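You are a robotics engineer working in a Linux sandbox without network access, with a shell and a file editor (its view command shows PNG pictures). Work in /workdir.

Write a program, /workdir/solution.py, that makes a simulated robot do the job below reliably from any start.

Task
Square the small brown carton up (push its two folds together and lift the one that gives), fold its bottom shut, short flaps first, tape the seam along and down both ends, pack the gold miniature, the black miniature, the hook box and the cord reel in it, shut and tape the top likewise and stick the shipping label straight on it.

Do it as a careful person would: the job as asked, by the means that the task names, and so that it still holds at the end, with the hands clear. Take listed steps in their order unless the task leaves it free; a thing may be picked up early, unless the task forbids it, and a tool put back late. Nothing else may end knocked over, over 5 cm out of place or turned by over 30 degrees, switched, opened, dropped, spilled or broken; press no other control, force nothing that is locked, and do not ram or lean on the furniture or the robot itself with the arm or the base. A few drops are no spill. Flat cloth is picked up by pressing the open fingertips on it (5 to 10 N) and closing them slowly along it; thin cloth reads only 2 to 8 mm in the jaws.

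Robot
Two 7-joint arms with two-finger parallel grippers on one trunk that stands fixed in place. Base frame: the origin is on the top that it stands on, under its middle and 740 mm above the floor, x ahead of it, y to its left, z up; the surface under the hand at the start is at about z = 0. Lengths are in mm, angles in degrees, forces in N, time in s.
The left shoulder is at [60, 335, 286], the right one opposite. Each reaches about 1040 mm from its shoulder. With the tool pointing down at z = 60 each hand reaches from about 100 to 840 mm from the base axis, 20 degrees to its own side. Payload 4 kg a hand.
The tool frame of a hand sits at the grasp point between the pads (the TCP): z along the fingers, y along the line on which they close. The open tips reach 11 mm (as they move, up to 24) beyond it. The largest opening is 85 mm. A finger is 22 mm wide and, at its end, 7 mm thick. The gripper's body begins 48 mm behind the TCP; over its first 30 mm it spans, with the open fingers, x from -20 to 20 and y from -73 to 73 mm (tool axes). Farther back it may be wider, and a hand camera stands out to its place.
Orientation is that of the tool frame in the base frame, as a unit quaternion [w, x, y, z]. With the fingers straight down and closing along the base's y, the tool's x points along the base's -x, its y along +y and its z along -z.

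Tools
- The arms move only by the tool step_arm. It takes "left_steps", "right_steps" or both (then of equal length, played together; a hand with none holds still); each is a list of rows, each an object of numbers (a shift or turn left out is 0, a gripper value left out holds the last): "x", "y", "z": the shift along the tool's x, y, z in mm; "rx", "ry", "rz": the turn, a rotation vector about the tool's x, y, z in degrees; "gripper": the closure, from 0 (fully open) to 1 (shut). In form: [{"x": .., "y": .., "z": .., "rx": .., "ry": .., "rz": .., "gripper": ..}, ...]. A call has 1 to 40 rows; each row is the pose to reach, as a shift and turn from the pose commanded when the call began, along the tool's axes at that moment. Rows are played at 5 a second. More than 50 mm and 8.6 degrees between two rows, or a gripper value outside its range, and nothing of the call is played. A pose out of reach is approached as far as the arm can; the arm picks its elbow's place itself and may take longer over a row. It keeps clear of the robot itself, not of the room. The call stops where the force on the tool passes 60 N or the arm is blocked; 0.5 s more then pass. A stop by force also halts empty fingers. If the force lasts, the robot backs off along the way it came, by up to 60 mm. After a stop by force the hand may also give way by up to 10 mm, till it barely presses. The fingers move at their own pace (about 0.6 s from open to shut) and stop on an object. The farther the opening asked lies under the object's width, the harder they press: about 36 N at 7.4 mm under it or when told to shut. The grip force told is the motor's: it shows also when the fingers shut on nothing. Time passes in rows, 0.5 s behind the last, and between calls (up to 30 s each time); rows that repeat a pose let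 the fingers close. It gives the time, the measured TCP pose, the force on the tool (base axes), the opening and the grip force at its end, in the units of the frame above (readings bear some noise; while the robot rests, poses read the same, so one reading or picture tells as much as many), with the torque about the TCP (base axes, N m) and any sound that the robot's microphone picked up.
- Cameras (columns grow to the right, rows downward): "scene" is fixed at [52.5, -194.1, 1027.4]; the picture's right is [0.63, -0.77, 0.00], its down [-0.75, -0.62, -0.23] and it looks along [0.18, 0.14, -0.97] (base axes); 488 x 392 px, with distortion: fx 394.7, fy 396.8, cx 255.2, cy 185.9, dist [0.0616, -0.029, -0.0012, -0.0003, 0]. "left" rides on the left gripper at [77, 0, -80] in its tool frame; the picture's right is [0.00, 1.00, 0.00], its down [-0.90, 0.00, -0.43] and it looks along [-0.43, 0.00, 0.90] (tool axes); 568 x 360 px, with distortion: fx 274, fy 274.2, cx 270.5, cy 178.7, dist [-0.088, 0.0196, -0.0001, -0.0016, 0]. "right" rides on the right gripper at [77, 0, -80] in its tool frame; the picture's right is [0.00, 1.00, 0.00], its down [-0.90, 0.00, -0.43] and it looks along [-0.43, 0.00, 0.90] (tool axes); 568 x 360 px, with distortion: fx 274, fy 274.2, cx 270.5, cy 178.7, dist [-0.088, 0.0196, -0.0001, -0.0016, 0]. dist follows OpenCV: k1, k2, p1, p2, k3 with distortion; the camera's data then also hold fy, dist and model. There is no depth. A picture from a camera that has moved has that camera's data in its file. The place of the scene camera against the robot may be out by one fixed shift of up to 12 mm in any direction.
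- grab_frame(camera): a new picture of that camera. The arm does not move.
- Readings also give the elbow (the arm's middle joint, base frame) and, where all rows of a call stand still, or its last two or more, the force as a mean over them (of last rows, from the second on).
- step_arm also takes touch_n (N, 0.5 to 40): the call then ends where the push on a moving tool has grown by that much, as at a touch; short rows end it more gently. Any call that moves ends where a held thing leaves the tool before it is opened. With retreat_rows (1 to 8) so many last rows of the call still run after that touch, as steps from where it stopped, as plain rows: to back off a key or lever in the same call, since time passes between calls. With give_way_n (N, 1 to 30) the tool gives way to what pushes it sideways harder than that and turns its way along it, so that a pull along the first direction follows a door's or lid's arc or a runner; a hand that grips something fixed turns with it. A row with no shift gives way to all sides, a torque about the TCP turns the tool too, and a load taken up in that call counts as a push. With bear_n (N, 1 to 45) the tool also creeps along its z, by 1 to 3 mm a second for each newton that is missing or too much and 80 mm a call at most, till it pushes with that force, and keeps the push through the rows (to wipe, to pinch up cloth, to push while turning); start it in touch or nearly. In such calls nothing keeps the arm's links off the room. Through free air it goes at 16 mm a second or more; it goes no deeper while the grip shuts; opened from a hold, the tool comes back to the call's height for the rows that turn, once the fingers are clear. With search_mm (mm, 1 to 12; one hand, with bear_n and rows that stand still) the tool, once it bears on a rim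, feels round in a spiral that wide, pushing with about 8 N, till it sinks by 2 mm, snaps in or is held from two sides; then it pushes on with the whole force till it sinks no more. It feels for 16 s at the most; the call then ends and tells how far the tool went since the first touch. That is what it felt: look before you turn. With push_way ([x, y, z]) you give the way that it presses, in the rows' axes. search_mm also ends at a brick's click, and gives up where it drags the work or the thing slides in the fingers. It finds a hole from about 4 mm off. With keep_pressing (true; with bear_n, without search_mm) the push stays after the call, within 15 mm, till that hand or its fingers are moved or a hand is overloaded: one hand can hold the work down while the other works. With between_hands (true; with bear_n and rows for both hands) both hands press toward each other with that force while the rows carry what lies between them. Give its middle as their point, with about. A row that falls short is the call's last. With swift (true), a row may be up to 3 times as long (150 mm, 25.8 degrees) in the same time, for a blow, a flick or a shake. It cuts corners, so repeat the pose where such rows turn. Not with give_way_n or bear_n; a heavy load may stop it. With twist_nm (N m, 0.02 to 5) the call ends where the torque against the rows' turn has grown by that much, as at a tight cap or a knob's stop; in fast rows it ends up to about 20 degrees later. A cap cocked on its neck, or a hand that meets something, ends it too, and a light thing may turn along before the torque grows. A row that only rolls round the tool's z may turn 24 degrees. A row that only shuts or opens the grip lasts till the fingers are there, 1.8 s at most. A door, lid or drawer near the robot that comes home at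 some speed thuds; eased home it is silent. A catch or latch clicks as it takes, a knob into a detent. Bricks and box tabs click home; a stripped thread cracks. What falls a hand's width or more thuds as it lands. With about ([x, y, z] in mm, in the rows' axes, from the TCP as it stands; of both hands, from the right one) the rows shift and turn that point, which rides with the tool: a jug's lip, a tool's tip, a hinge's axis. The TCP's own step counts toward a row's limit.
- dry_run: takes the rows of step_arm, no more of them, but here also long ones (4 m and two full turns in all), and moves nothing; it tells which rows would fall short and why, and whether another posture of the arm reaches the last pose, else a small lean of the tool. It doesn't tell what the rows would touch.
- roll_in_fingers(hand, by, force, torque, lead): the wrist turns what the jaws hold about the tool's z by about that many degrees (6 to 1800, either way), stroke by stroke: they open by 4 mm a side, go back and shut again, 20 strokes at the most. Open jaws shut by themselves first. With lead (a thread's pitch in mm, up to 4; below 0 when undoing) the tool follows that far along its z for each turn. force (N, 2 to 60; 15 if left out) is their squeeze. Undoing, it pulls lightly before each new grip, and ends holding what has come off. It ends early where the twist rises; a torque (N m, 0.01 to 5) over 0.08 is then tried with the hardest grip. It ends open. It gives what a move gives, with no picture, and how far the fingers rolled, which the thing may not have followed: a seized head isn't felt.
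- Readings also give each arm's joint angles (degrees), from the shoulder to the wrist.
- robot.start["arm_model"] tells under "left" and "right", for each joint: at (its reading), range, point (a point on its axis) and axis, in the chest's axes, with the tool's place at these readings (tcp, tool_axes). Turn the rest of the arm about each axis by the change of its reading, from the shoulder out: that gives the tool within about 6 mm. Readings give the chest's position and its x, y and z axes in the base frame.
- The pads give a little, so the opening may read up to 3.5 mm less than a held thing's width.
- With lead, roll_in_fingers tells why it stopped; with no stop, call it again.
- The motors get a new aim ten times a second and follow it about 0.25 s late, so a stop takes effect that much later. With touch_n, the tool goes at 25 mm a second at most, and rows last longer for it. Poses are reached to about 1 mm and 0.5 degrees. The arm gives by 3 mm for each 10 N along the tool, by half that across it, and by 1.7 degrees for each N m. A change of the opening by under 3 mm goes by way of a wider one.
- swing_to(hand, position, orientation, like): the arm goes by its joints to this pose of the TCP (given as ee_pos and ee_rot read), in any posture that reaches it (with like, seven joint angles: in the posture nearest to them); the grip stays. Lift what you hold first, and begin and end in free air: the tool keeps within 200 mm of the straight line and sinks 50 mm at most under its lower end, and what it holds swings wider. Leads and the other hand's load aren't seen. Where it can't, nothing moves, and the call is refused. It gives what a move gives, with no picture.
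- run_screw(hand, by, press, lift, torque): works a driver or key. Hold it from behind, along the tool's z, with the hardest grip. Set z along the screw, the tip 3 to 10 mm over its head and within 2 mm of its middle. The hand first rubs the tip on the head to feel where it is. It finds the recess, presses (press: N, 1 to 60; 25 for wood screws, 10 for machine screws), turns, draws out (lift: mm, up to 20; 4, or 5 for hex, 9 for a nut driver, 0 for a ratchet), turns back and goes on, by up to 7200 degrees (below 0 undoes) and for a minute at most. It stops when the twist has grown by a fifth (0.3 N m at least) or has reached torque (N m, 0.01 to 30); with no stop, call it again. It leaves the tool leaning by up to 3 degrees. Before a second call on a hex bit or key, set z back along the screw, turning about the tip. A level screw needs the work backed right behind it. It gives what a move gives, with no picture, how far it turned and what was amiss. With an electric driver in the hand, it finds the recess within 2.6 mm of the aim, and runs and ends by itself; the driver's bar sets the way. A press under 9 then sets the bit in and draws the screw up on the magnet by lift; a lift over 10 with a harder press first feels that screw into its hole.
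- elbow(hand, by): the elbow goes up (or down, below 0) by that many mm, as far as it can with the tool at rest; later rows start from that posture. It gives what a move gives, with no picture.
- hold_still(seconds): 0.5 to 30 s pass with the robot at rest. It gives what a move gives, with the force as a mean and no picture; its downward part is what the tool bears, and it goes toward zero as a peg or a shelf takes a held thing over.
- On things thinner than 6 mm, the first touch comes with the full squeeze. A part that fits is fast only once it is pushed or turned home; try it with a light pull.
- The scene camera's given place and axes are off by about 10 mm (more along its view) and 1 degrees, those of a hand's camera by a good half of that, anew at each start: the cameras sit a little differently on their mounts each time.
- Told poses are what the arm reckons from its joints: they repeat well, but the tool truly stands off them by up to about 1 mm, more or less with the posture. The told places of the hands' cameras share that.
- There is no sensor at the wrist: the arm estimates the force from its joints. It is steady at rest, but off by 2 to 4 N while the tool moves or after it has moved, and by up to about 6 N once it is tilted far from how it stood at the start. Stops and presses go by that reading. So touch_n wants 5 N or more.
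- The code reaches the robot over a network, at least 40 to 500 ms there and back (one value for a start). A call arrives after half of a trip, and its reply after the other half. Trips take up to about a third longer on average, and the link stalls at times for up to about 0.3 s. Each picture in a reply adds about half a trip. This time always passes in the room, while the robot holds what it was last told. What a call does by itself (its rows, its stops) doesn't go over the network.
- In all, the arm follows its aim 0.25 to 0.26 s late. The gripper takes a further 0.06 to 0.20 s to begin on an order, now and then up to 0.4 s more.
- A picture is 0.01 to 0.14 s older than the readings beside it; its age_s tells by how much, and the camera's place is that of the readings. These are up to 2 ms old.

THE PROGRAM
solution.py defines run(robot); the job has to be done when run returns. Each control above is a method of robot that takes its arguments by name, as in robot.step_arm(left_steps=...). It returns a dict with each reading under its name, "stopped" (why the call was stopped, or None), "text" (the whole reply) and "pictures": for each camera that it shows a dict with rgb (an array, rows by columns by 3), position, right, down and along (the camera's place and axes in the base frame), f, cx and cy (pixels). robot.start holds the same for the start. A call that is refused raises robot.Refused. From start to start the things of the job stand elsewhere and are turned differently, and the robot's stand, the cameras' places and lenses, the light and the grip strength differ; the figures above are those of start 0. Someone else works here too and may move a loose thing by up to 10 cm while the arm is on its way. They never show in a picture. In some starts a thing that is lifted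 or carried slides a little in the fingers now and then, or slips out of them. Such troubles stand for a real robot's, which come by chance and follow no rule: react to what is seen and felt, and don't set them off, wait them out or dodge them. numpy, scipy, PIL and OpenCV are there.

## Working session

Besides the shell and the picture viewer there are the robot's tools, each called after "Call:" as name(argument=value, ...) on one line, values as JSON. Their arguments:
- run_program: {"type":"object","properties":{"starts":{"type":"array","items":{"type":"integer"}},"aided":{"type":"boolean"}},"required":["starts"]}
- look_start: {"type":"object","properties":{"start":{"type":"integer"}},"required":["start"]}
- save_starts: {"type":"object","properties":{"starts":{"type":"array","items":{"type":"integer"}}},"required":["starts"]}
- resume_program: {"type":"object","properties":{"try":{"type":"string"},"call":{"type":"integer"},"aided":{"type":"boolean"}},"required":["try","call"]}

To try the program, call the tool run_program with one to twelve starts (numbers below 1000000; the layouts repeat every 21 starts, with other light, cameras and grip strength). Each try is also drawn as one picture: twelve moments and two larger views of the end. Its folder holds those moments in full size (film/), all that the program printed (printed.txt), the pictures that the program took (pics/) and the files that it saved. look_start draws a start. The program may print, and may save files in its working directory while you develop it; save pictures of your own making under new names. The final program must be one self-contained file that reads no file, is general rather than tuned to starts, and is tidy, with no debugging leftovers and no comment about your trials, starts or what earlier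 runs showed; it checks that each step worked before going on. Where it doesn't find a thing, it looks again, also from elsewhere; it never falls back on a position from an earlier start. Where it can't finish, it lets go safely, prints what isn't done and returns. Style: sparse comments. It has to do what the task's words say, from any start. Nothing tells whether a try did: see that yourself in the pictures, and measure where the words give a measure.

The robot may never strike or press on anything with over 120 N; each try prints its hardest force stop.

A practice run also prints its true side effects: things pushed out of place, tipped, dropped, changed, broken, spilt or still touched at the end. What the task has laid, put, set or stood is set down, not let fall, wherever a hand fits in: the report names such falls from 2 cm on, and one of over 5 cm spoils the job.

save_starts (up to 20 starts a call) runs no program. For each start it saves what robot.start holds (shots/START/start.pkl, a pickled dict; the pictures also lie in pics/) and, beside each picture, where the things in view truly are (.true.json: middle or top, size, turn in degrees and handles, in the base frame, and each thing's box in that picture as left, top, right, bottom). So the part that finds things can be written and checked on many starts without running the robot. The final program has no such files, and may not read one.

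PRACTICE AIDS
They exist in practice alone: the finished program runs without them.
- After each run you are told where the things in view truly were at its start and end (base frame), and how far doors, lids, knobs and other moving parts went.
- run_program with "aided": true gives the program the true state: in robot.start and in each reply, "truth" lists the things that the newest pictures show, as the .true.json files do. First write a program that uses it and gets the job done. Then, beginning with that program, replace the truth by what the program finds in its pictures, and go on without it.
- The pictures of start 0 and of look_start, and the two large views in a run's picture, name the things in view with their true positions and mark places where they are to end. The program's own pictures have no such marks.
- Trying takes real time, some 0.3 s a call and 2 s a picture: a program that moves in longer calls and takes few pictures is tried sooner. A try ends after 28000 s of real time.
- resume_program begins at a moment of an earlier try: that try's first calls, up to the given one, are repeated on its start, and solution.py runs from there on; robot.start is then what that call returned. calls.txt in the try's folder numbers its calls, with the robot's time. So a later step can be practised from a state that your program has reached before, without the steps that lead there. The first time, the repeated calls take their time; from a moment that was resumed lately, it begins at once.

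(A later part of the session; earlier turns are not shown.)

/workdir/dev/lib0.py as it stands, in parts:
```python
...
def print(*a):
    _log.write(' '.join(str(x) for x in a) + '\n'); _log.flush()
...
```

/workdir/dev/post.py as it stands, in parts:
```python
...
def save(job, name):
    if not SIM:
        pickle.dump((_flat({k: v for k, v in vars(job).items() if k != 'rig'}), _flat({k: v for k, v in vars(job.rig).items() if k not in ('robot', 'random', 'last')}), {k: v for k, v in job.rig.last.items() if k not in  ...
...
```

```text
truly, at the start (base frame, mm): gold miniature middle [355.0, 199.0, 51.0], turned -93.0 degrees; small brown carton inside top [104.0, -129.0, 99.0], turned -101.0 degrees; black miniature middle [290.0, 203.0, 51.0], turned -93.0 degrees; hook box middle [143.0, 211.0, 24.0], turned -93.0 degrees; cord reel middle [221.0, 207.0, 30.0], turned -93.0 degrees; shipping label middle [317.0, -354.0, 75.0], turned -102.0 degrees; carton leaflet middle [538.0, -243.0, 133.0], turned -94.0 degrees; label feeder middle [343.0, -359.0, 38.0], turned -102.0 degrees; order board middle [245.0, 205.0, 6.0], turned -93.0 degrees; blue team shirt middle [654.0, 171.0, 31.0], its own corners (two of the hem, then the upper outer ends) [[686.0, 182.0, 9.0], [660.0, 189.0, 1.0], [596.0, 257.0, 1.0], [681.0, 71.0, 2.0]], the middle of its top edge [610.0, 154.0, 2.0], 21% lying open; small brown carton back top flap middle [208.0, -342.0, 12.0], turned to 0.0 degrees (shut 90.0, open 0.0); small brown carton left top flap middle [243.0, -140.0, 9.0], turned to 0.0 degrees (shut 90.0, open 0.0); small brown carton front top flap middle [244.0, -156.0, 2.0], turned to 0.0 degrees (shut 90.0, open 0.0)
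truly, at the end (base frame, mm): small brown carton middle [129.0, -98.0, 52.0], turned 87.0 degrees; shipping label middle [179.0, -101.0, 105.0], turned 178.0 degrees; small brown carton left top flap middle [222.0, -163.0, 99.0], turned to 89.8 degrees (shut 90.0, open 0.0); small brown carton left wall middle [221.0, -211.0, 52.0], turned to 88.0 degrees (shut 90.0, open 0.0); small brown carton back top flap middle [275.0, -98.0, 103.0], turned to 90.0 degrees (shut 90.0, open 0.0); small brown carton front top flap middle [177.0, -100.0, 103.0], turned to 90.1 degrees (shut 90.0, open 0.0); label feeder middle [343.0, -359.0, 38.0], turned -102.0 degrees; small brown carton back wall middle [323.0, -100.0, 52.0], turned to 92.0 degrees (shut 90.0, open 0.0); small brown carton right top flap middle [231.0, -35.0, 99.0], turned to 89.8 degrees (shut 90.0, open 0.0); carton leaflet middle [538.0, -243.0, 133.0], turned -94.0 degrees; red tape gun middle [207.0, -518.0, 29.0], turned 6.0 degrees; small brown carton right wall middle [231.0, 13.0, 52.0], turned to 88.0 degrees (shut 90.0, open 0.0); order board middle [245.0, 205.0, 6.0], turned -93.0 degrees
truly, parts that move: small brown carton back top flap turns from 90 (shut) to 0 (open) degrees: 0 at the start, -4.8 to 90.2 on the way, 90 at the end; small brown carton left top flap turns from 90 (shut) to 0 (open) degrees: 0 at the start, 0 to 93.5 on the way, 89.8 at the end; small brown carton front top flap turns from 90 (shut) to 0 (open) degrees: 0 at the start, 0 to 90.2 on the way, 90.1 at the end; small brown carton back wall turns from 90 (shut) to 0 (open) degrees: 178 at the start, 47.2 to 178 on the way, 92 at the end; small brown carton back bottom flap turns from 90 (shut) to 0 (open) degrees: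 0 at the start, -0.1 to 90.3 on the way, 90 at the end; small brown carton left wall turns from 90 (shut) to 0 (open) degrees: 2 at the start, 2 to 132.8 on the way, 88 at the end; small brown carton left bottom flap turns from 90 (shut) to 0 (open) degrees: 0 at the start, 0 to 94.1 on the way, 89.8 at the end; small brown carton front bottom flap turns from 90 (shut) to 0 (open) degrees: 0 at the start, -4.5 to 90.2 on the way, 90 at the end

start 155: the program ran to its end; ended at 1133 s after 408 calls; force stops 0; side effects: none; picture: runs/081_start155/film.png
truly, at the start (base frame, mm): small brown carton middle [115.0, -71.0, 2.0], turned -90.0 degrees; gold miniature middle [143.0, 219.0, 51.0], turned 89.0 degrees; small brown carton inside top [70.0, -71.0, 99.0], turned -90.0 degrees; black miniature middle [208.0, 217.0, 51.0], turned 89.0 degrees; hook box middle [356.0, 213.0, 24.0], turned 89.0 degrees; cord reel middle [277.0, 215.0, 30.0], turned 89.0 degrees; shipping label middle [339.0, -346.0, 75.0], turned -90.0 degrees; carton leaflet middle [540.0, -166.0, 133.0], turned -90.0 degrees; label feeder middle [365.0, -346.0, 38.0], turned -90.0 degrees; order board middle [253.0, 216.0, 6.0], turned 89.0 degrees; small brown carton back top flap middle [214.0, -261.0, 12.0], turned to 0.0 degrees (shut 90.0, open 0.0); small brown carton left top flap middle [210.0, -56.0, 9.0], turned to 0.0 degrees (shut 90.0, open 0.0); small brown carton front top flap middle [214.0, -71.0, 2.0], turned to 0.0 degrees (shut 90.0, open 0.0)
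truly, at the end (base frame, mm): small brown carton middle [147.0, -94.0, 52.0], turned 88.0 degrees; shipping label middle [196.0, -93.0, 105.0], turned 179.0 degrees; small brown carton left top flap middle [241.0, -157.0, 99.0], turned to 89.8 degrees (shut 90.0, open 0.0); small brown carton left wall middle [241.0, -205.0, 52.0], turned to 88.0 degrees (shut 90.0, open 0.0); small brown carton back top flap middle [292.0, -92.0, 103.0], turned to 90.0 degrees (shut 90.0, open 0.0); small brown carton front top flap middle [195.0, -96.0, 103.0], turned to 90.1 degrees (shut 90.0, open 0.0); label feeder middle [365.0, -346.0, 38.0], turned -90.0 degrees; small brown carton back wall middle [341.0, -93.0, 52.0], turned to 92.0 degrees (shut 90.0, open 0.0); small brown carton right top flap middle [247.0, -30.0, 99.0], turned to 89.8 degrees (shut 90.0, open 0.0); carton leaflet middle [540.0, -166.0, 133.0], turned -90.0 degrees; red tape gun middle [129.0, -479.0, 29.0], turned 5.0 degrees; small brown carton right wall middle [247.0, 18.0, 52.0], turned to 88.0 degrees (shut 90.0, open 0.0); order board middle [253.0, 216.0, 6.0], turned 89.0 degrees
truly, parts that move: small brown carton back top flap turns from 90 (shut) to 0 (open) degrees: 0 at the start, -4.8 to 90.2 on the way, 90 at the end; small brown carton left top flap turns from 90 (shut) to 0 (open) degrees: 0 at the start, 0 to 93.7 on the way, 89.8 at the end; small brown carton front top flap turns from 90 (shut) to 0 (open) degrees: 0 at the start, -0.1 to 90.2 on the way, 90.1 at the end; small brown carton back wall turns from 90 (shut) to 0 (open) degrees: 178 at the start, 47.8 to 178 on the way, 92 at the end; small brown carton back bottom flap turns from 90 (shut) to 0 (open) degrees: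 0 at the start, -1 to 90.2 on the way, 90 at the end; small brown carton left wall turns from 90 (shut) to 0 (open) degrees: 2 at the start, 2 to 132.2 on the way, 88 at the end; small brown carton right top flap turns from 90 (shut) to 0 (open) degrees: -0 at the start, -0.3 to 93.9 on the way, 89.8 at the end; small brown carton right wall turns from 90 (shut) to 0 (open) degrees: 2 at the start, 2 to 132.2 on the way, 88 at the end

start 156: the program ran to its end; ended at 1082 s after 414 calls; force stops 0; side effects: none; picture: runs/081_start156/film.png
truly, at the start (base frame, mm): gold miniature middle [469.0, 240.0, 51.0], turned -63.0 degrees; small brown carton inside top [70.0, -71.0, 99.0], turned -90.0 degrees; black miniature middle [411.0, 210.0, 51.0], turned -63.0 degrees; hook box middle [279.0, 143.0, 24.0], turned -63.0 degrees; cord reel middle [350.0, 179.0, 30.0], turned -63.0 degrees; shipping label middle [339.0, -346.0, 75.0], turned -90.0 degrees; carton leaflet middle [540.0, -166.0, 133.0], turned -90.0 degrees; label feeder middle [365.0, -346.0, 38.0], turned -90.0 degrees; order board middle [371.0, 190.0, 6.0], turned -63.0 degrees; small brown carton back top flap middle [214.0, -261.0, 12.0], turned to 0.0 degrees (shut 90.0, open 0.0); blue team shirt middle [654.0, 220.0, 31.0], its own corners (two of the hem, then the upper outer ends) [[686.0, 232.0, 9.0], [660.0, 238.0, 1.0], [596.0, 307.0, 1.0], [681.0, 121.0, 2.0]], the middle of its top edge [610.0, 204.0, 2.0], 21% lying open; small brown carton left top flap middle [210.0, -56.0, 9.0], turned to 0.0 degrees (shut 90.0, open 0.0); small brown carton front top flap middle [214.0, -71.0, 2.0], turned to 0.0 degrees (shut 90.0, open 0.0)
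truly, at the end (base frame, mm): small brown carton middle [145.0, -101.0, 52.0], turned 89.0 degrees; shipping label middle [196.0, -101.0, 105.0], turned 180.0 degrees; small brown carton left top flap middle [240.0, -163.0, 99.0], turned to 89.8 degrees (shut 90.0, open 0.0); small brown carton left wall middle [241.0, -211.0, 52.0], turned to 88.0 degrees (shut 90.0, open 0.0); small brown carton back top flap middle [291.0, -97.0, 103.0], turned to 90.0 degrees (shut 90.0, open 0.0); small brown carton front top flap middle [194.0, -102.0, 103.0], turned to 90.1 degrees (shut 90.0, open 0.0); label feeder middle [365.0, -346.0, 38.0], turned -90.0 degrees; small brown carton back wall middle [339.0, -97.0, 52.0], turned to 92.0 degrees (shut 90.0, open 0.0); small brown carton right top flap middle [245.0, -35.0, 99.0], turned to 89.8 degrees (shut 90.0, open 0.0); carton leaflet middle [540.0, -166.0, 133.0], turned -90.0 degrees; red tape gun middle [131.0, -479.0, 29.0], turned 5.0 degrees; small brown carton right wall middle [244.0, 13.0, 52.0], turned to 88.0 degrees (shut 90.0, open 0.0); order board middle [371.0, 190.0, 6.0], turned -63.0 degrees
truly, parts that move: small brown carton back top flap turns from 90 (shut) to 0 (open) degrees: 0 at the start, -5.6 to 90.3 on the way, 90 at the end; small brown carton left top flap turns from 90 (shut) to 0 (open) degrees: 0 at the start, 0 to 94.5 on the way, 89.8 at the end; small brown carton front top flap turns from 90 (shut) to 0 (open) degrees: 0 at the start, -0.1 to 90.3 on the way, 90.1 at the end; small brown carton back wall turns from 90 (shut) to 0 (open) degrees: 178 at the start, 47.4 to 178 on the way, 92 at the end; small brown carton back bottom flap turns from 90 (shut) to 0 (open) degrees: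 0 at the start, -1.2 to 90.3 on the way, 90 at the end; small brown carton left wall turns from 90 (shut) to 0 (open) degrees: 2 at the start, 2 to 132.6 on the way, 88 at the end; small brown carton right top flap turns from 90 (shut) to 0 (open) degrees: -0 at the start, -1 to 95.1 on the way, 89.8 at the end; small brown carton right wall turns from 90 (shut) to 0 (open) degrees: 2 at the start, 2 to 132.6 on the way, 88 at the end
the gold miniature isn't where it was
the black miniature isn't where it was

start 157: the program ran to its end; ended at 1179 s after 433 calls; force stops 0; side effects: none; picture: runs/081_start157/film.png
truly, at the start (base frame, mm): gold miniature middle [278.0, 171.0, 51.0], turned -77.0 degrees; small brown carton inside top [78.0, -126.0, 99.0], turned -94.0 degrees; black miniature middle [215.0, 157.0, 51.0], turned -77.0 degrees; hook box middle [71.0, 124.0, 24.0], turned -77.0 degrees; cord reel middle [148.0, 142.0, 30.0], turned -77.0 degrees; shipping label middle [321.0, -366.0, 75.0], turned -83.0 degrees; label feeder middle [347.0, -363.0, 38.0], turned -83.0 degrees; carton leaflet middle [568.0, -243.0, 133.0], turned -90.0 degrees; small brown carton back top flap middle [206.0, -326.0, 12.0], turned to 0.0 degrees (shut 90.0, open 0.0); blue team shirt middle [654.0, 170.0, 31.0], its own corners (two of the hem, then the upper outer ends) [[686.0, 182.0, 9.0], [660.0, 188.0, 1.0], [596.0, 257.0, 1.0], [681.0, 71.0, 2.0]], the middle of its top edge [610.0, 154.0, 2.0], 21% lying open; small brown carton front top flap middle [221.0, -137.0, 2.0], turned to 0.0 degrees (shut 90.0, open 0.0); small brown carton left top flap middle [218.0, -122.0, 9.0], turned to 0.0 degrees (shut 90.0, open 0.0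); red tape gun middle [200.0, -533.0, 29.0], turned 1.0 degrees; small brown carton back wall middle [108.0, -319.0, 12.0], turned to 178.0 degrees (shut 90.0, open 0.0)
truly, at the end (base frame, mm): small brown carton middle [133.0, -96.0, 52.0], turned 88.0 degrees; shipping label middle [182.0, -100.0, 105.0], turned 179.0 degrees; small brown carton left top flap middle [227.0, -161.0, 99.0], turned to 89.8 degrees (shut 90.0, open 0.0); small brown carton left wall middle [226.0, -209.0, 52.0], turned to 88.5 degrees (shut 90.0, open 0.0); small brown carton back top flap middle [279.0, -96.0, 103.0], turned to 90.0 degrees (shut 90.0, open 0.0); small brown carton front top flap middle [181.0, -98.0, 103.0], turned to 90.0 degrees (shut 90.0, open 0.0); label feeder middle [347.0, -363.0, 38.0], turned -83.0 degrees; small brown carton back wall middle [327.0, -97.0, 52.0], turned to 91.5 degrees (shut 90.0, open 0.0); small brown carton right top flap middle [233.0, -33.0, 99.0], turned to 89.8 degrees (shut 90.0, open 0.0); carton leaflet middle [568.0, -243.0, 133.0], turned -90.0 degrees; small brown carton right wall middle [233.0, 15.0, 52.0], turned to 88.5 degrees (shut 90.0, open 0.0); red tape gun middle [198.0, -534.0, 29.0], turned 2.0 degrees
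truly, parts that move: small brown carton back top flap turns from 90 (shut) to 0 (open) degrees: 0 at the start, -4.8 to 90.2 on the way, 90 at the end; small brown carton front top flap turns from 90 (shut) to 0 (open) degrees: 0 at the start, 0 to 90.2 on the way, 90 at the end; small brown carton left top flap turns from 90 (shut) to 0 (open) degrees: 0 at the start, 0 to 94.3 on the way, 89.8 at the end; small brown carton back wall turns from 90 (shut) to 0 (open) degrees: 178 at the start, 46.3 to 178 on the way, 91.5 at the end; small brown carton back bottom flap turns from 90 (shut) to 0 (open) degrees: 0 at the start, -1 to 90.2 on the way, 90 at the end; small brown carton left wall turns from 90 (shut) to 0 (open) degrees: 2 at the start, 2 to 133.7 on the way, 88.5 at the end; small brown carton left bottom flap turns from 90 (shut) to 0 (open) degrees: 0 at the start, 0 to 94.1 on the way, 89.8 at the end; small brown carton front bottom flap turns from 90 (shut) to 0 (open) degrees: 0 at the start, -4.4 to 90.2 on the way, 90 at the end
the load slipped out of the right hand

start 159: the program ran to its end; ended at 1066 s after 419 calls; force stops 0; side effects: none; picture: runs/081_start159/film.png
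truly, at the start (base frame, mm): gold miniature middle [249.0, 284.0, 51.0], turned 51.0 degrees; small brown carton inside top [70.0, -71.0, 99.0], turned -90.0 degrees; black miniature middle [300.0, 243.0, 51.0], turned 51.0 degrees; hook box middle [415.0, 150.0, 24.0], turned 51.0 degrees; cord reel middle [354.0, 200.0, 30.0], turned 51.0 degrees; shipping label middle [339.0, -346.0, 75.0], turned -90.0 degrees; carton leaflet middle [540.0, -166.0, 133.0], turned -90.0 degrees; label feeder middle [365.0, -346.0, 38.0], turned -90.0 degrees; order board middle [335.0, 215.0, 6.0], turned 51.0 degrees; small brown carton back top flap middle [214.0, -261.0, 12.0], turned to 0.0 degrees (shut 90.0, open 0.0); small brown carton left top flap middle [210.0, -56.0, 9.0], turned to 0.0 degrees (shut 90.0, open 0.0); small brown carton front top flap middle [214.0, -71.0, 2.0], turned to 0.0 degrees (shut 90.0, open 0.0); blue team shirt middle [654.0, 221.0, 31.0], its own corners (two of the hem, then the upper outer ends) [[686.0, 232.0, 9.0], [660.0, 239.0, 1.0], [596.0, 307.0, 1.0], [681.0, 121.0, 2.0]], the middle of its top edge [610.0, 204.0, 2.0], 21% lying open
truly, at the end (base frame, mm): small brown carton middle [146.0, -98.0, 52.0], turned 89.0 degrees; shipping label middle [196.0, -98.0, 105.0], turned 179.0 degrees; small brown carton left top flap middle [241.0, -160.0, 99.0], turned to 89.8 degrees (shut 90.0, open 0.0); small brown carton left wall middle [242.0, -208.0, 52.0], turned to 88.0 degrees (shut 90.0, open 0.0); small brown carton back top flap middle [292.0, -94.0, 103.0], turned to 90.0 degrees (shut 90.0, open 0.0); small brown carton front top flap middle [195.0, -99.0, 103.0], turned to 90.1 degrees (shut 90.0, open 0.0);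 label feeder middle [365.0, -346.0, 38.0], turned -90.0 degrees; small brown carton back wall middle [340.0, -95.0, 52.0], turned to 92.0 degrees (shut 90.0, open 0.0); small brown carton right top flap middle [246.0, -33.0, 99.0], turned to 89.8 degrees (shut 90.0, open 0.0); carton leaflet middle [540.0, -166.0, 133.0], turned -90.0 degrees; red tape gun middle [128.0, -480.0, 29.0], turned 5.0 degrees; small brown carton right wall middle [245.0, 15.0, 52.0], turned to 88.0 degrees (shut 90.0, open 0.0); order board middle [335.0, 215.0, 6.0], turned 51.0 degrees
truly, parts that move: small brown carton back top flap turns from 90 (shut) to 0 (open) degrees: 0 at the start, -4.9 to 90.2 on the way, 90 at the end; small brown carton left top flap turns from 90 (shut) to 0 (open) degrees: 0 at the start, 0 to 94 on the way, 89.8 at the end; small brown carton front top flap turns from 90 (shut) to 0 (open) degrees: 0 at the start, -0.3 to 90.2 on the way, 90.1 at the end; small brown carton back wall turns from 90 (shut) to 0 (open) degrees: 178 at the start, 46 to 178 on the way, 92 at the end; small brown carton back bottom flap turns from 90 (shut) to 0 (open) degrees: 0 at the start, -1 to 90.2 on the way, 90 at the end; small brown carton left wall turns from 90 (shut) to 0 (open) degrees: 2 at the start, 2 to 134 on the way, 88 at the end; small brown carton right top flap turns from 90 (shut) to 0 (open) degrees: -0 at the start, -0 to 94.5 on the way, 89.8 at the end; small brown carton right wall turns from 90 (shut) to 0 (open) degrees: 2 at the start, 2 to 134 on the way, 88 at the end
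the cord reel isn't where it was

start 160: the program ran to its end; ended at 1104 s after 406 calls; force stops 0; side effects: none; picture: runs/081_start160/film.png
truly, at the start (base frame, mm): gold miniature middle [191.0, 164.0, 51.0], turned 94.0 degrees; small brown carton inside top [70.0, -71.0, 99.0], turned -90.0 degrees; black miniature middle [256.0, 169.0, 51.0], turned 94.0 degrees; hook box middle [404.0, 180.0, 24.0], turned 94.0 degrees; cord reel middle [325.0, 174.0, 30.0], turned 94.0 degrees; shipping label middle [339.0, -346.0, 75.0], turned -90.0 degrees; carton leaflet middle [540.0, -166.0, 133.0], turned -90.0 degrees; order board middle [301.0, 172.0, 6.0], turned 94.0 degrees; blue team shirt middle [654.0, 221.0, 31.0], its own corners (two of the hem, then the upper outer ends) [[686.0, 232.0, 9.0], [660.0, 239.0, 1.0], [596.0, 307.0, 1.0], [681.0, 121.0, 2.0]], the middle of its top edge [610.0, 204.0, 2.0], 21% lying open; label feeder middle [365.0, -346.0, 38.0], turned -90.0 degrees; small brown carton back top flap middle [214.0, -261.0, 12.0], turned to 0.0 degrees (shut 90.0, open 0.0); small brown carton left top flap middle [210.0, -56.0, 9.0], turned to 0.0 degrees (shut 90.0, open 0.0); small brown carton front top flap middle [214.0, -71.0, 2.0], turned to 0.0 degrees (shut 90.0, open 0.0)
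truly, at the end (base frame, mm): small brown carton middle [143.0, -99.0, 52.0], turned 87.0 degrees; shipping label middle [192.0, -99.0, 105.0], turned 177.0 degrees; small brown carton left top flap middle [235.0, -164.0, 99.0], turned to 89.8 degrees (shut 90.0, open 0.0); small brown carton left wall middle [234.0, -213.0, 52.0], turned to 88.0 degrees (shut 90.0, open 0.0); small brown carton back top flap middle [288.0, -100.0, 103.0], turned to 90.0 degrees (shut 90.0, open 0.0); small brown carton front top flap middle [191.0, -101.0, 103.0], turned to 90.1 degrees (shut 90.0, open 0.0); label feeder middle [365.0, -346.0, 38.0], turned -90.0 degrees; small brown carton back wall middle [336.0, -103.0, 52.0], turned to 92.0 degrees (shut 90.0, open 0.0); small brown carton right top flap middle [244.0, -37.0, 99.0], turned to 89.8 degrees (shut 90.0, open 0.0); carton leaflet middle [540.0, -166.0, 133.0], turned -90.0 degrees; red tape gun middle [129.0, -482.0, 29.0], turned 5.0 degrees; small brown carton right wall middle [245.0, 11.0, 52.0], turned to 88.0 degrees (shut 90.0, open 0.0); order board middle [301.0, 172.0, 6.0], turned 94.0 degrees
truly, parts that move: small brown carton back top flap turns from 90 (shut) to 0 (open) degrees: 0 at the start, -5.3 to 90.2 on the way, 90 at the end; small brown carton left top flap turns from 90 (shut) to 0 (open) degrees: 0 at the start, 0 to 94 on the way, 89.8 at the end; small brown carton front top flap turns from 90 (shut) to 0 (open) degrees: 0 at the start, 0 to 90.2 on the way, 90.1 at the end; small brown carton back wall turns from 90 (shut) to 0 (open) degrees: 178 at the start, 45.7 to 178 on the way, 92 at the end; small brown carton back bottom flap turns from 90 (shut) to 0 (open) degrees: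 0 at the start, 0 to 90.3 on the way, 90 at the end; small brown carton left wall turns from 90 (shut) to 0 (open) degrees: 2 at the start, 2 to 134.3 on the way, 88 at the end; small brown carton right top flap turns from 90 (shut) to 0 (open) degrees: -0 at the start, -0 to 94.3 on the way, 89.8 at the end; small brown carton right wall turns from 90 (shut) to 0 (open) degrees: 2 at the start, 2 to 134.3 on the way, 88 at the end

start 161: the program ran to its end; ended at 1034 s after 390 calls; force stops 0; side effects: none; picture: runs/081_start161/film.png
truly, at the start (base frame, mm): gold miniature middle [329.0, 178.0, 51.0], turned -95.0 degrees; small brown carton inside top [114.0, -38.0, 99.0], turned -104.0 degrees; black miniature middle [264.0, 183.0, 51.0], turned -95.0 degrees; hook box middle [117.0, 196.0, 24.0], turned -95.0 degrees; cord reel middle [195.0, 189.0, 30.0], turned -95.0 degrees; shipping label middle [320.0, -266.0, 75.0], turned -93.0 degrees; carton leaflet middle [570.0, -52.0, 133.0], turned -90.0 degrees; blue team shirt middle [654.0, 271.0, 31.0], its own corners (two of the hem, then the upper outer ends) [[686.0, 282.0, 9.0], [660.0, 289.0, 1.0], [596.0, 357.0, 1.0], [681.0, 171.0, 2.0]], the middle of its top edge [610.0, 254.0, 2.0], 21% lying open; label feeder middle [346.0, -267.0, 38.0], turned -93.0 degrees; small brown carton left top flap middle [253.0, -56.0, 9.0], turned to 0.0 degrees (shut 90.0, open 0.0); small brown carton front top flap middle [253.0, -72.0, 2.0], turned to 0.0 degrees (shut 90.0, open 0.0); small brown carton left wall middle [161.0, -34.0, 9.0], turned to 2.0 degrees (shut 90.0, open 0.0); small brown carton back top flap middle [208.0, -256.0, 12.0], turned to 0.0 degrees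 (shut 90.0, open 0.0)
truly, at the end (base frame, mm): small brown carton middle [133.0, -69.0, 52.0], turned 88.0 degrees; shipping label middle [183.0, -69.0, 105.0], turned 178.0 degrees; small brown carton left top flap middle [225.0, -133.0, 99.0], turned to 89.8 degrees (shut 90.0, open 0.0); small brown carton left wall middle [225.0, -181.0, 52.0], turned to 88.0 degrees (shut 90.0, open 0.0); small brown carton back top flap middle [278.0, -68.0, 103.0], turned to 90.0 degrees (shut 90.0, open 0.0); small brown carton front top flap middle [181.0, -71.0, 103.0], turned to 90.1 degrees (shut 90.0, open 0.0); label feeder middle [346.0, -267.0, 38.0], turned -93.0 degrees; small brown carton back wall middle [326.0, -70.0, 52.0], turned to 92.0 degrees (shut 90.0, open 0.0); small brown carton right top flap middle [234.0, -6.0, 99.0], turned to 89.8 degrees (shut 90.0, open 0.0); red tape gun middle [191.0, -438.0, 29.0], turned 26.0 degrees; small brown carton right wall middle [234.0, 42.0, 52.0], turned to 88.0 degrees (shut 90.0, open 0.0); carton leaflet middle [570.0, -52.0, 133.0], turned -90.0 degrees; order board middle [219.0, 190.0, 6.0], turned -96.0 degrees
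truly, parts that move: small brown carton left top flap turns from 90 (shut) to 0 (open) degrees: 0 at the start, 0 to 94 on the way, 89.8 at the end; small brown carton front top flap turns from 90 (shut) to 0 (open) degrees: 0 at the start, -0.2 to 90.3 on the way, 90.1 at the end; small brown carton left wall turns from 90 (shut) to 0 (open) degrees: 2 at the start, 2 to 134.2 on the way, 88 at the end; small brown carton back top flap turns from 90 (shut) to 0 (open) degrees: 0 at the start, -4.7 to 90.2 on the way, 90 at the end; small brown carton back wall turns from 90 (shut) to 0 (open) degrees: 178 at the start, 45.8 to 178 on the way, 92 at the end; small brown carton left bottom flap turns from 90 (shut) to 0 (open) degrees: 0 at the start, 0 to 94.3 on the way, 89.8 at the end; small brown carton front bottom flap turns from 90 (shut) to 0 (open) degrees: 0 at the start, -4.5 to 90.2 on the way, 90 at the end; small brown carton right top flap turns from 90 (shut) to 0 (open) degrees: -0 at the start, -0 to 94.6 on the way, 89.8 at the end

start 162: the program ran to its end; ended at 1134 s after 457 calls; force stops 0; side effects: none; picture: runs/081_start162/film.png
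truly, at the start (base frame, mm): gold miniature middle [202.0, 111.0, 51.0], turned 152.0 degrees; small brown carton inside top [106.0, -86.0, 99.0], turned -107.0 degrees; black miniature middle [232.0, 168.0, 51.0], turned 152.0 degrees; hook box middle [301.0, 300.0, 24.0], turned 152.0 degrees; cord reel middle [264.0, 229.0, 30.0], turned 152.0 degrees; shipping label middle [329.0, -327.0, 75.0], turned -88.0 degrees; carton leaflet middle [563.0, -140.0, 133.0], turned -99.0 degrees; label feeder middle [355.0, -326.0, 38.0], turned -88.0 degrees; order board middle [253.0, 208.0, 6.0], turned 152.0 degrees; small brown carton left top flap middle [244.0, -112.0, 9.0], turned to 0.0 degrees (shut 90.0, open 0.0); blue team shirt middle [654.0, 221.0, 31.0], its own corners (two of the hem, then the upper outer ends) [[686.0, 232.0, 9.0], [660.0, 239.0, 1.0], [596.0, 307.0, 1.0], [681.0, 121.0, 2.0]], the middle of its top edge [610.0, 204.0, 2.0], 21% lying open; small brown carton front top flap middle [244.0, -127.0, 2.0], turned to 0.0 degrees (shut 90.0, open 0.0); small brown carton back top flap middle [190.0, -309.0, 12.0], turned to 0.0 degrees (shut 90.0, open 0.0); small brown carton left wall middle [153.0, -85.0, 9.0], turned to 2.0 degrees (shut 90.0, open 0.0)
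truly, at the end (base frame, mm): small brown carton middle [143.0, -98.0, 52.0], turned 88.0 degrees; shipping label middle [195.0, -98.0, 105.0], turned 178.0 degrees; small brown carton left top flap middle [236.0, -161.0, 99.0], turned to 89.8 degrees (shut 90.0, open 0.0); small brown carton left wall middle [237.0, -209.0, 52.0], turned to 88.0 degrees (shut 90.0, open 0.0); small brown carton back top flap middle [289.0, -96.0, 103.0], turned to 90.0 degrees (shut 90.0, open 0.0); label feeder middle [355.0, -326.0, 38.0], turned -88.0 degrees; small brown carton front top flap middle [191.0, -99.0, 103.0], turned to 90.1 degrees (shut 90.0, open 0.0); small brown carton back wall middle [337.0, -97.0, 52.0], turned to 92.0 degrees (shut 90.0, open 0.0); small brown carton right top flap middle [243.0, -34.0, 99.0], turned to 89.8 degrees (shut 90.0, open 0.0); red tape gun middle [165.0, -492.0, 29.0], turned 7.0 degrees; carton leaflet middle [563.0, -140.0, 133.0], turned -99.0 degrees; small brown carton right wall middle [243.0, 14.0, 52.0], turned to 88.0 degrees (shut 90.0, open 0.0); order board middle [253.0, 209.0, 6.0], turned 153.0 degrees
truly, parts that move: small brown carton left top flap turns from 90 (shut) to 0 (open) degrees: 0 at the start, 0 to 93.9 on the way, 89.8 at the end; small brown carton front top flap turns from 90 (shut) to 0 (open) degrees: 0 at the start, -0.2 to 90.2 on the way, 90.1 at the end; small brown carton back top flap turns from 90 (shut) to 0 (open) degrees: 0 at the start, -6 to 90.2 on the way, 90 at the end; small brown carton left wall turns from 90 (shut) to 0 (open) degrees: 2 at the start, 2 to 134.7 on the way, 88 at the end; small brown carton back wall turns from 90 (shut) to 0 (open) degrees: 178 at the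 start, 45.3 to 178 on the way, 92 at the end; small brown carton left bottom flap turns from 90 (shut) to 0 (open) degrees: 0 at the start, 0 to 94.2 on the way, 89.8 at the end; small brown carton front bottom flap turns from 90 (shut) to 0 (open) degrees: 0 at the start, -5.2 to 90.2 on the way, 90 at the end; small brown carton back bottom flap turns from 90 (shut) to 0 (open) degrees: 0 at the start, -0.9 to 90.2 on the way, 90 at the end
the carton isn't between the hands
Stopped: the label wasn't seen lying straight on the carton. Not done: stick the label on.
```

```bash
cd /workdir && cmp solution.py /tmp/solution_081.py && python3 - <<'E'
from PIL import Image, ImageDraw
import glob, os, json
import numpy as np
runs=[151,172,152,153,155,156,157,159,160,161,162]
W,H=426,270
sheet=Image.new('RGB',(W*4,H*3)); packed=Image.new('RGB',(W*4,H*3))
for i,r in enumerate(runs):
    fs=sorted(glob.glob(f'runs/081_start{r}/pics/*t.png'))
    im=Image.open([f for f in fs if 'right' in f][-1]).resize((W,H)); ImageDraw.Draw(im).text((4,4),str(r),fill='yellow'); sheet.paste(im,(W*(i%4),H*(i//4)))
    lefts=[f for f in fs if f.endswith('left.png')]
    im=Image.open(fs[fs.index(lefts[-2])+1]).resize((W,H)); ImageDraw.Draw(im).text((4,4),str(r),fill='yellow'); packed.paste(im,(W*(i%4),H*(i//4)))
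sheet.save('/tmp/ends081.png'); packed.save('/tmp/packed081.png')
fs=sorted(glob.glob('runs/081_start162/pics/*t.png'))[-4:]; print(fs)
s=Image.new('RGB',(1704,1080))
for i,f in enumerate(fs): s.paste(Image.open(f).resize((852,540),Image.LANCZOS),(852*(i%2),540*(i//2)))
s.save('/tmp/v162.png')
E
awk '$1>26 && $1<75 {printf "%s:%s:%s ", $1,$2,substr($4,1,4)}' runs/081_start151/calls.txt
```

```text
['runs/081_start162/pics/467_right.png', 'runs/081_start162/pics/479_right.png', 'runs/081_start162/pics/505_right.png', 'runs/081_start162/pics/507_right.png']
27:98.8:swin 28:101.6:swin 29:104.2:swin 30:106.9:swin 31:108.1:step 32:108.3:grab 33:108.8:grab 34:110.7:step 35:112.9:step 36:116.8:step 37:119.5:swin 38:119.8:grab 39:121.8:swin 40:122.0:grab 41:124.0:swin 42:126.7:swin 43:127.8:step 44:128.1:grab 45:128.5:grab 46:130.5:step 47:132.7:step 48:135.8:step 49:138.5:swin 50:138.8:grab 51:140.8:swin 52:141.1:grab 53:147.1:swin 54:150.8:swin 55:154.4:swin 56:156.2:step 57:156.5:grab 58:156.9:grab 59:158.8:step 60:160.6:step 61:162.0:step 62:164.4:step 63:168.2:swin 64:170.0:step 65:170.2:grab 66:172.9:swin 67:174.9:step 68:175.2:grab 69:198.1:swin 70:200.7:swin 71:201.8:step 72:202.1:grab 73:202.5:grab 74:204.5:step 
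```

View /tmp/v162.png

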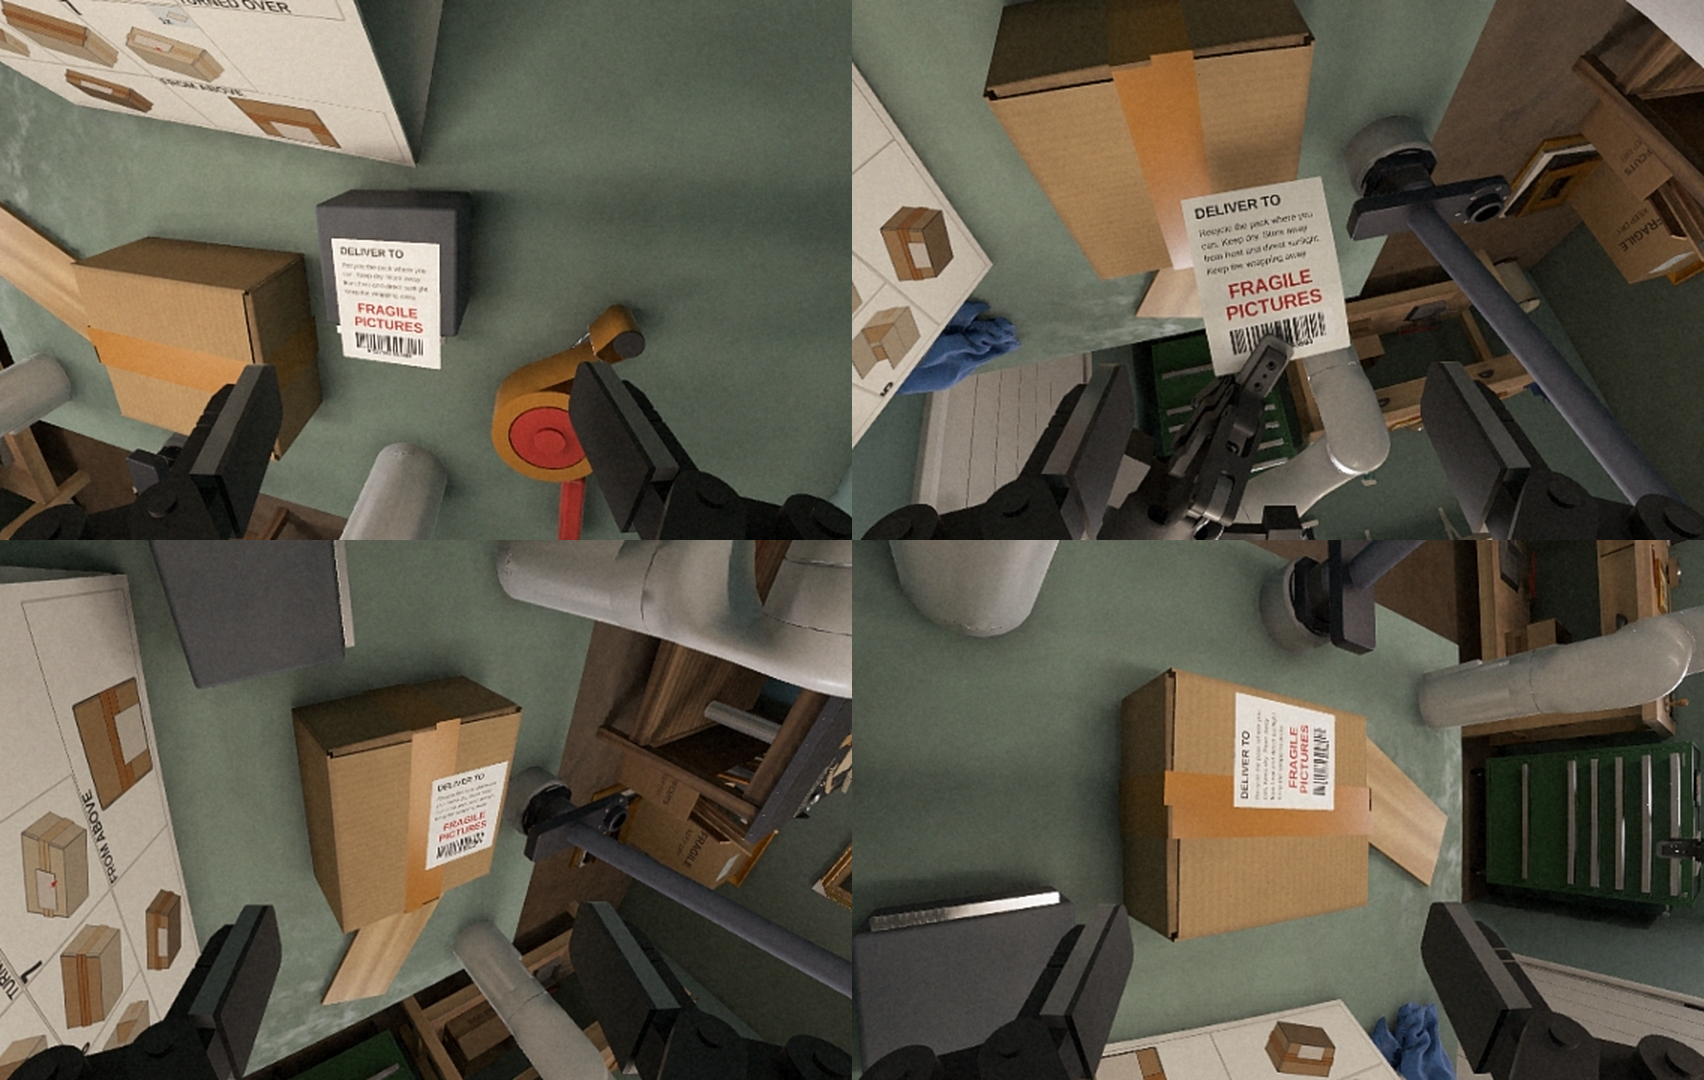

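View /tmp/ends081.png

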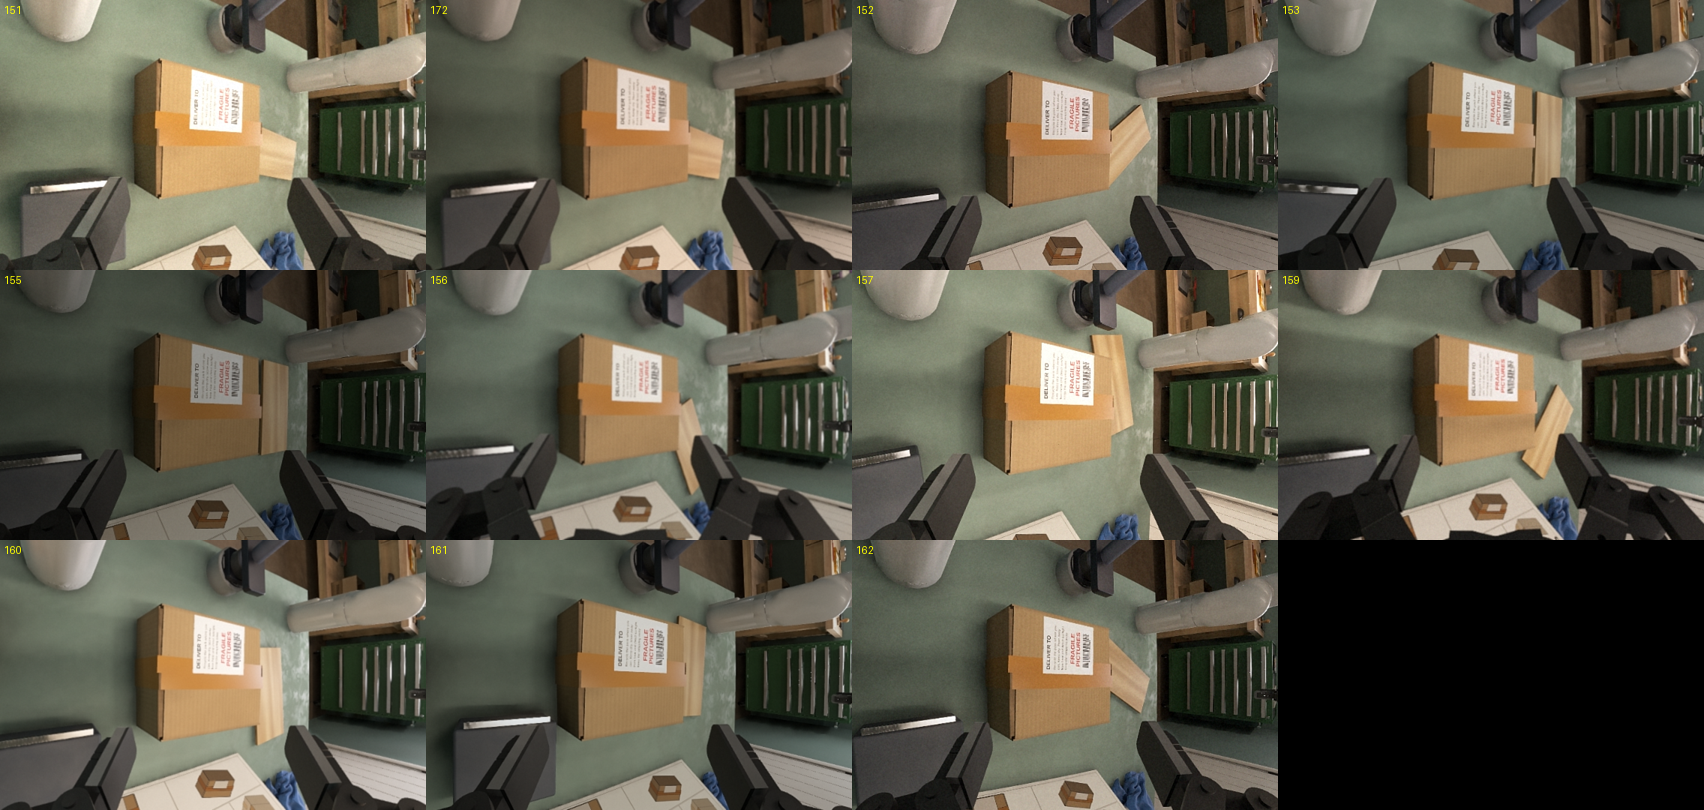

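View /tmp/packed081.png

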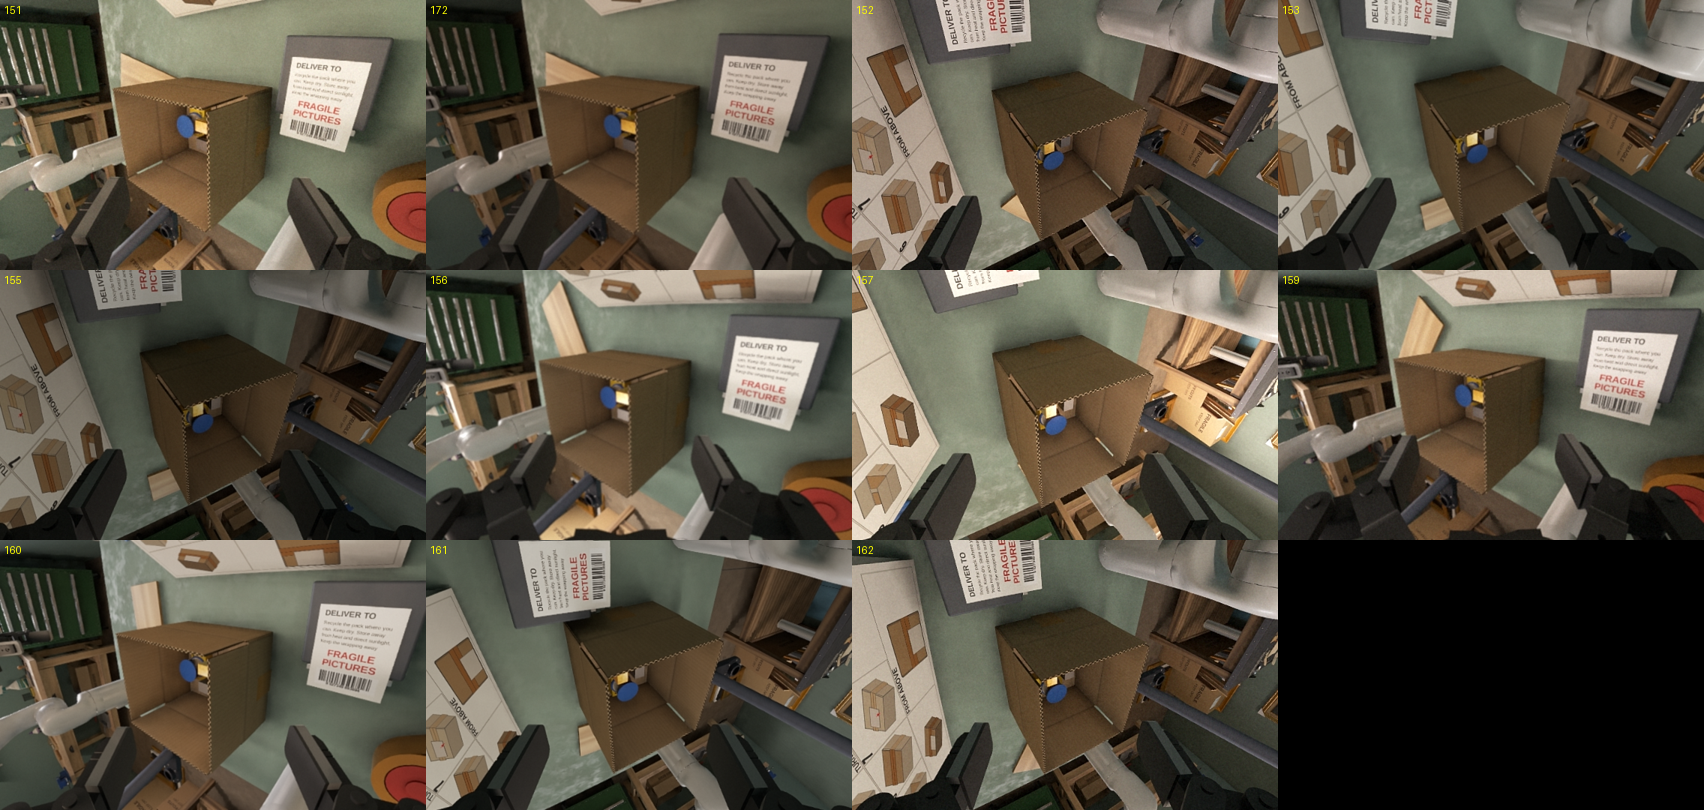

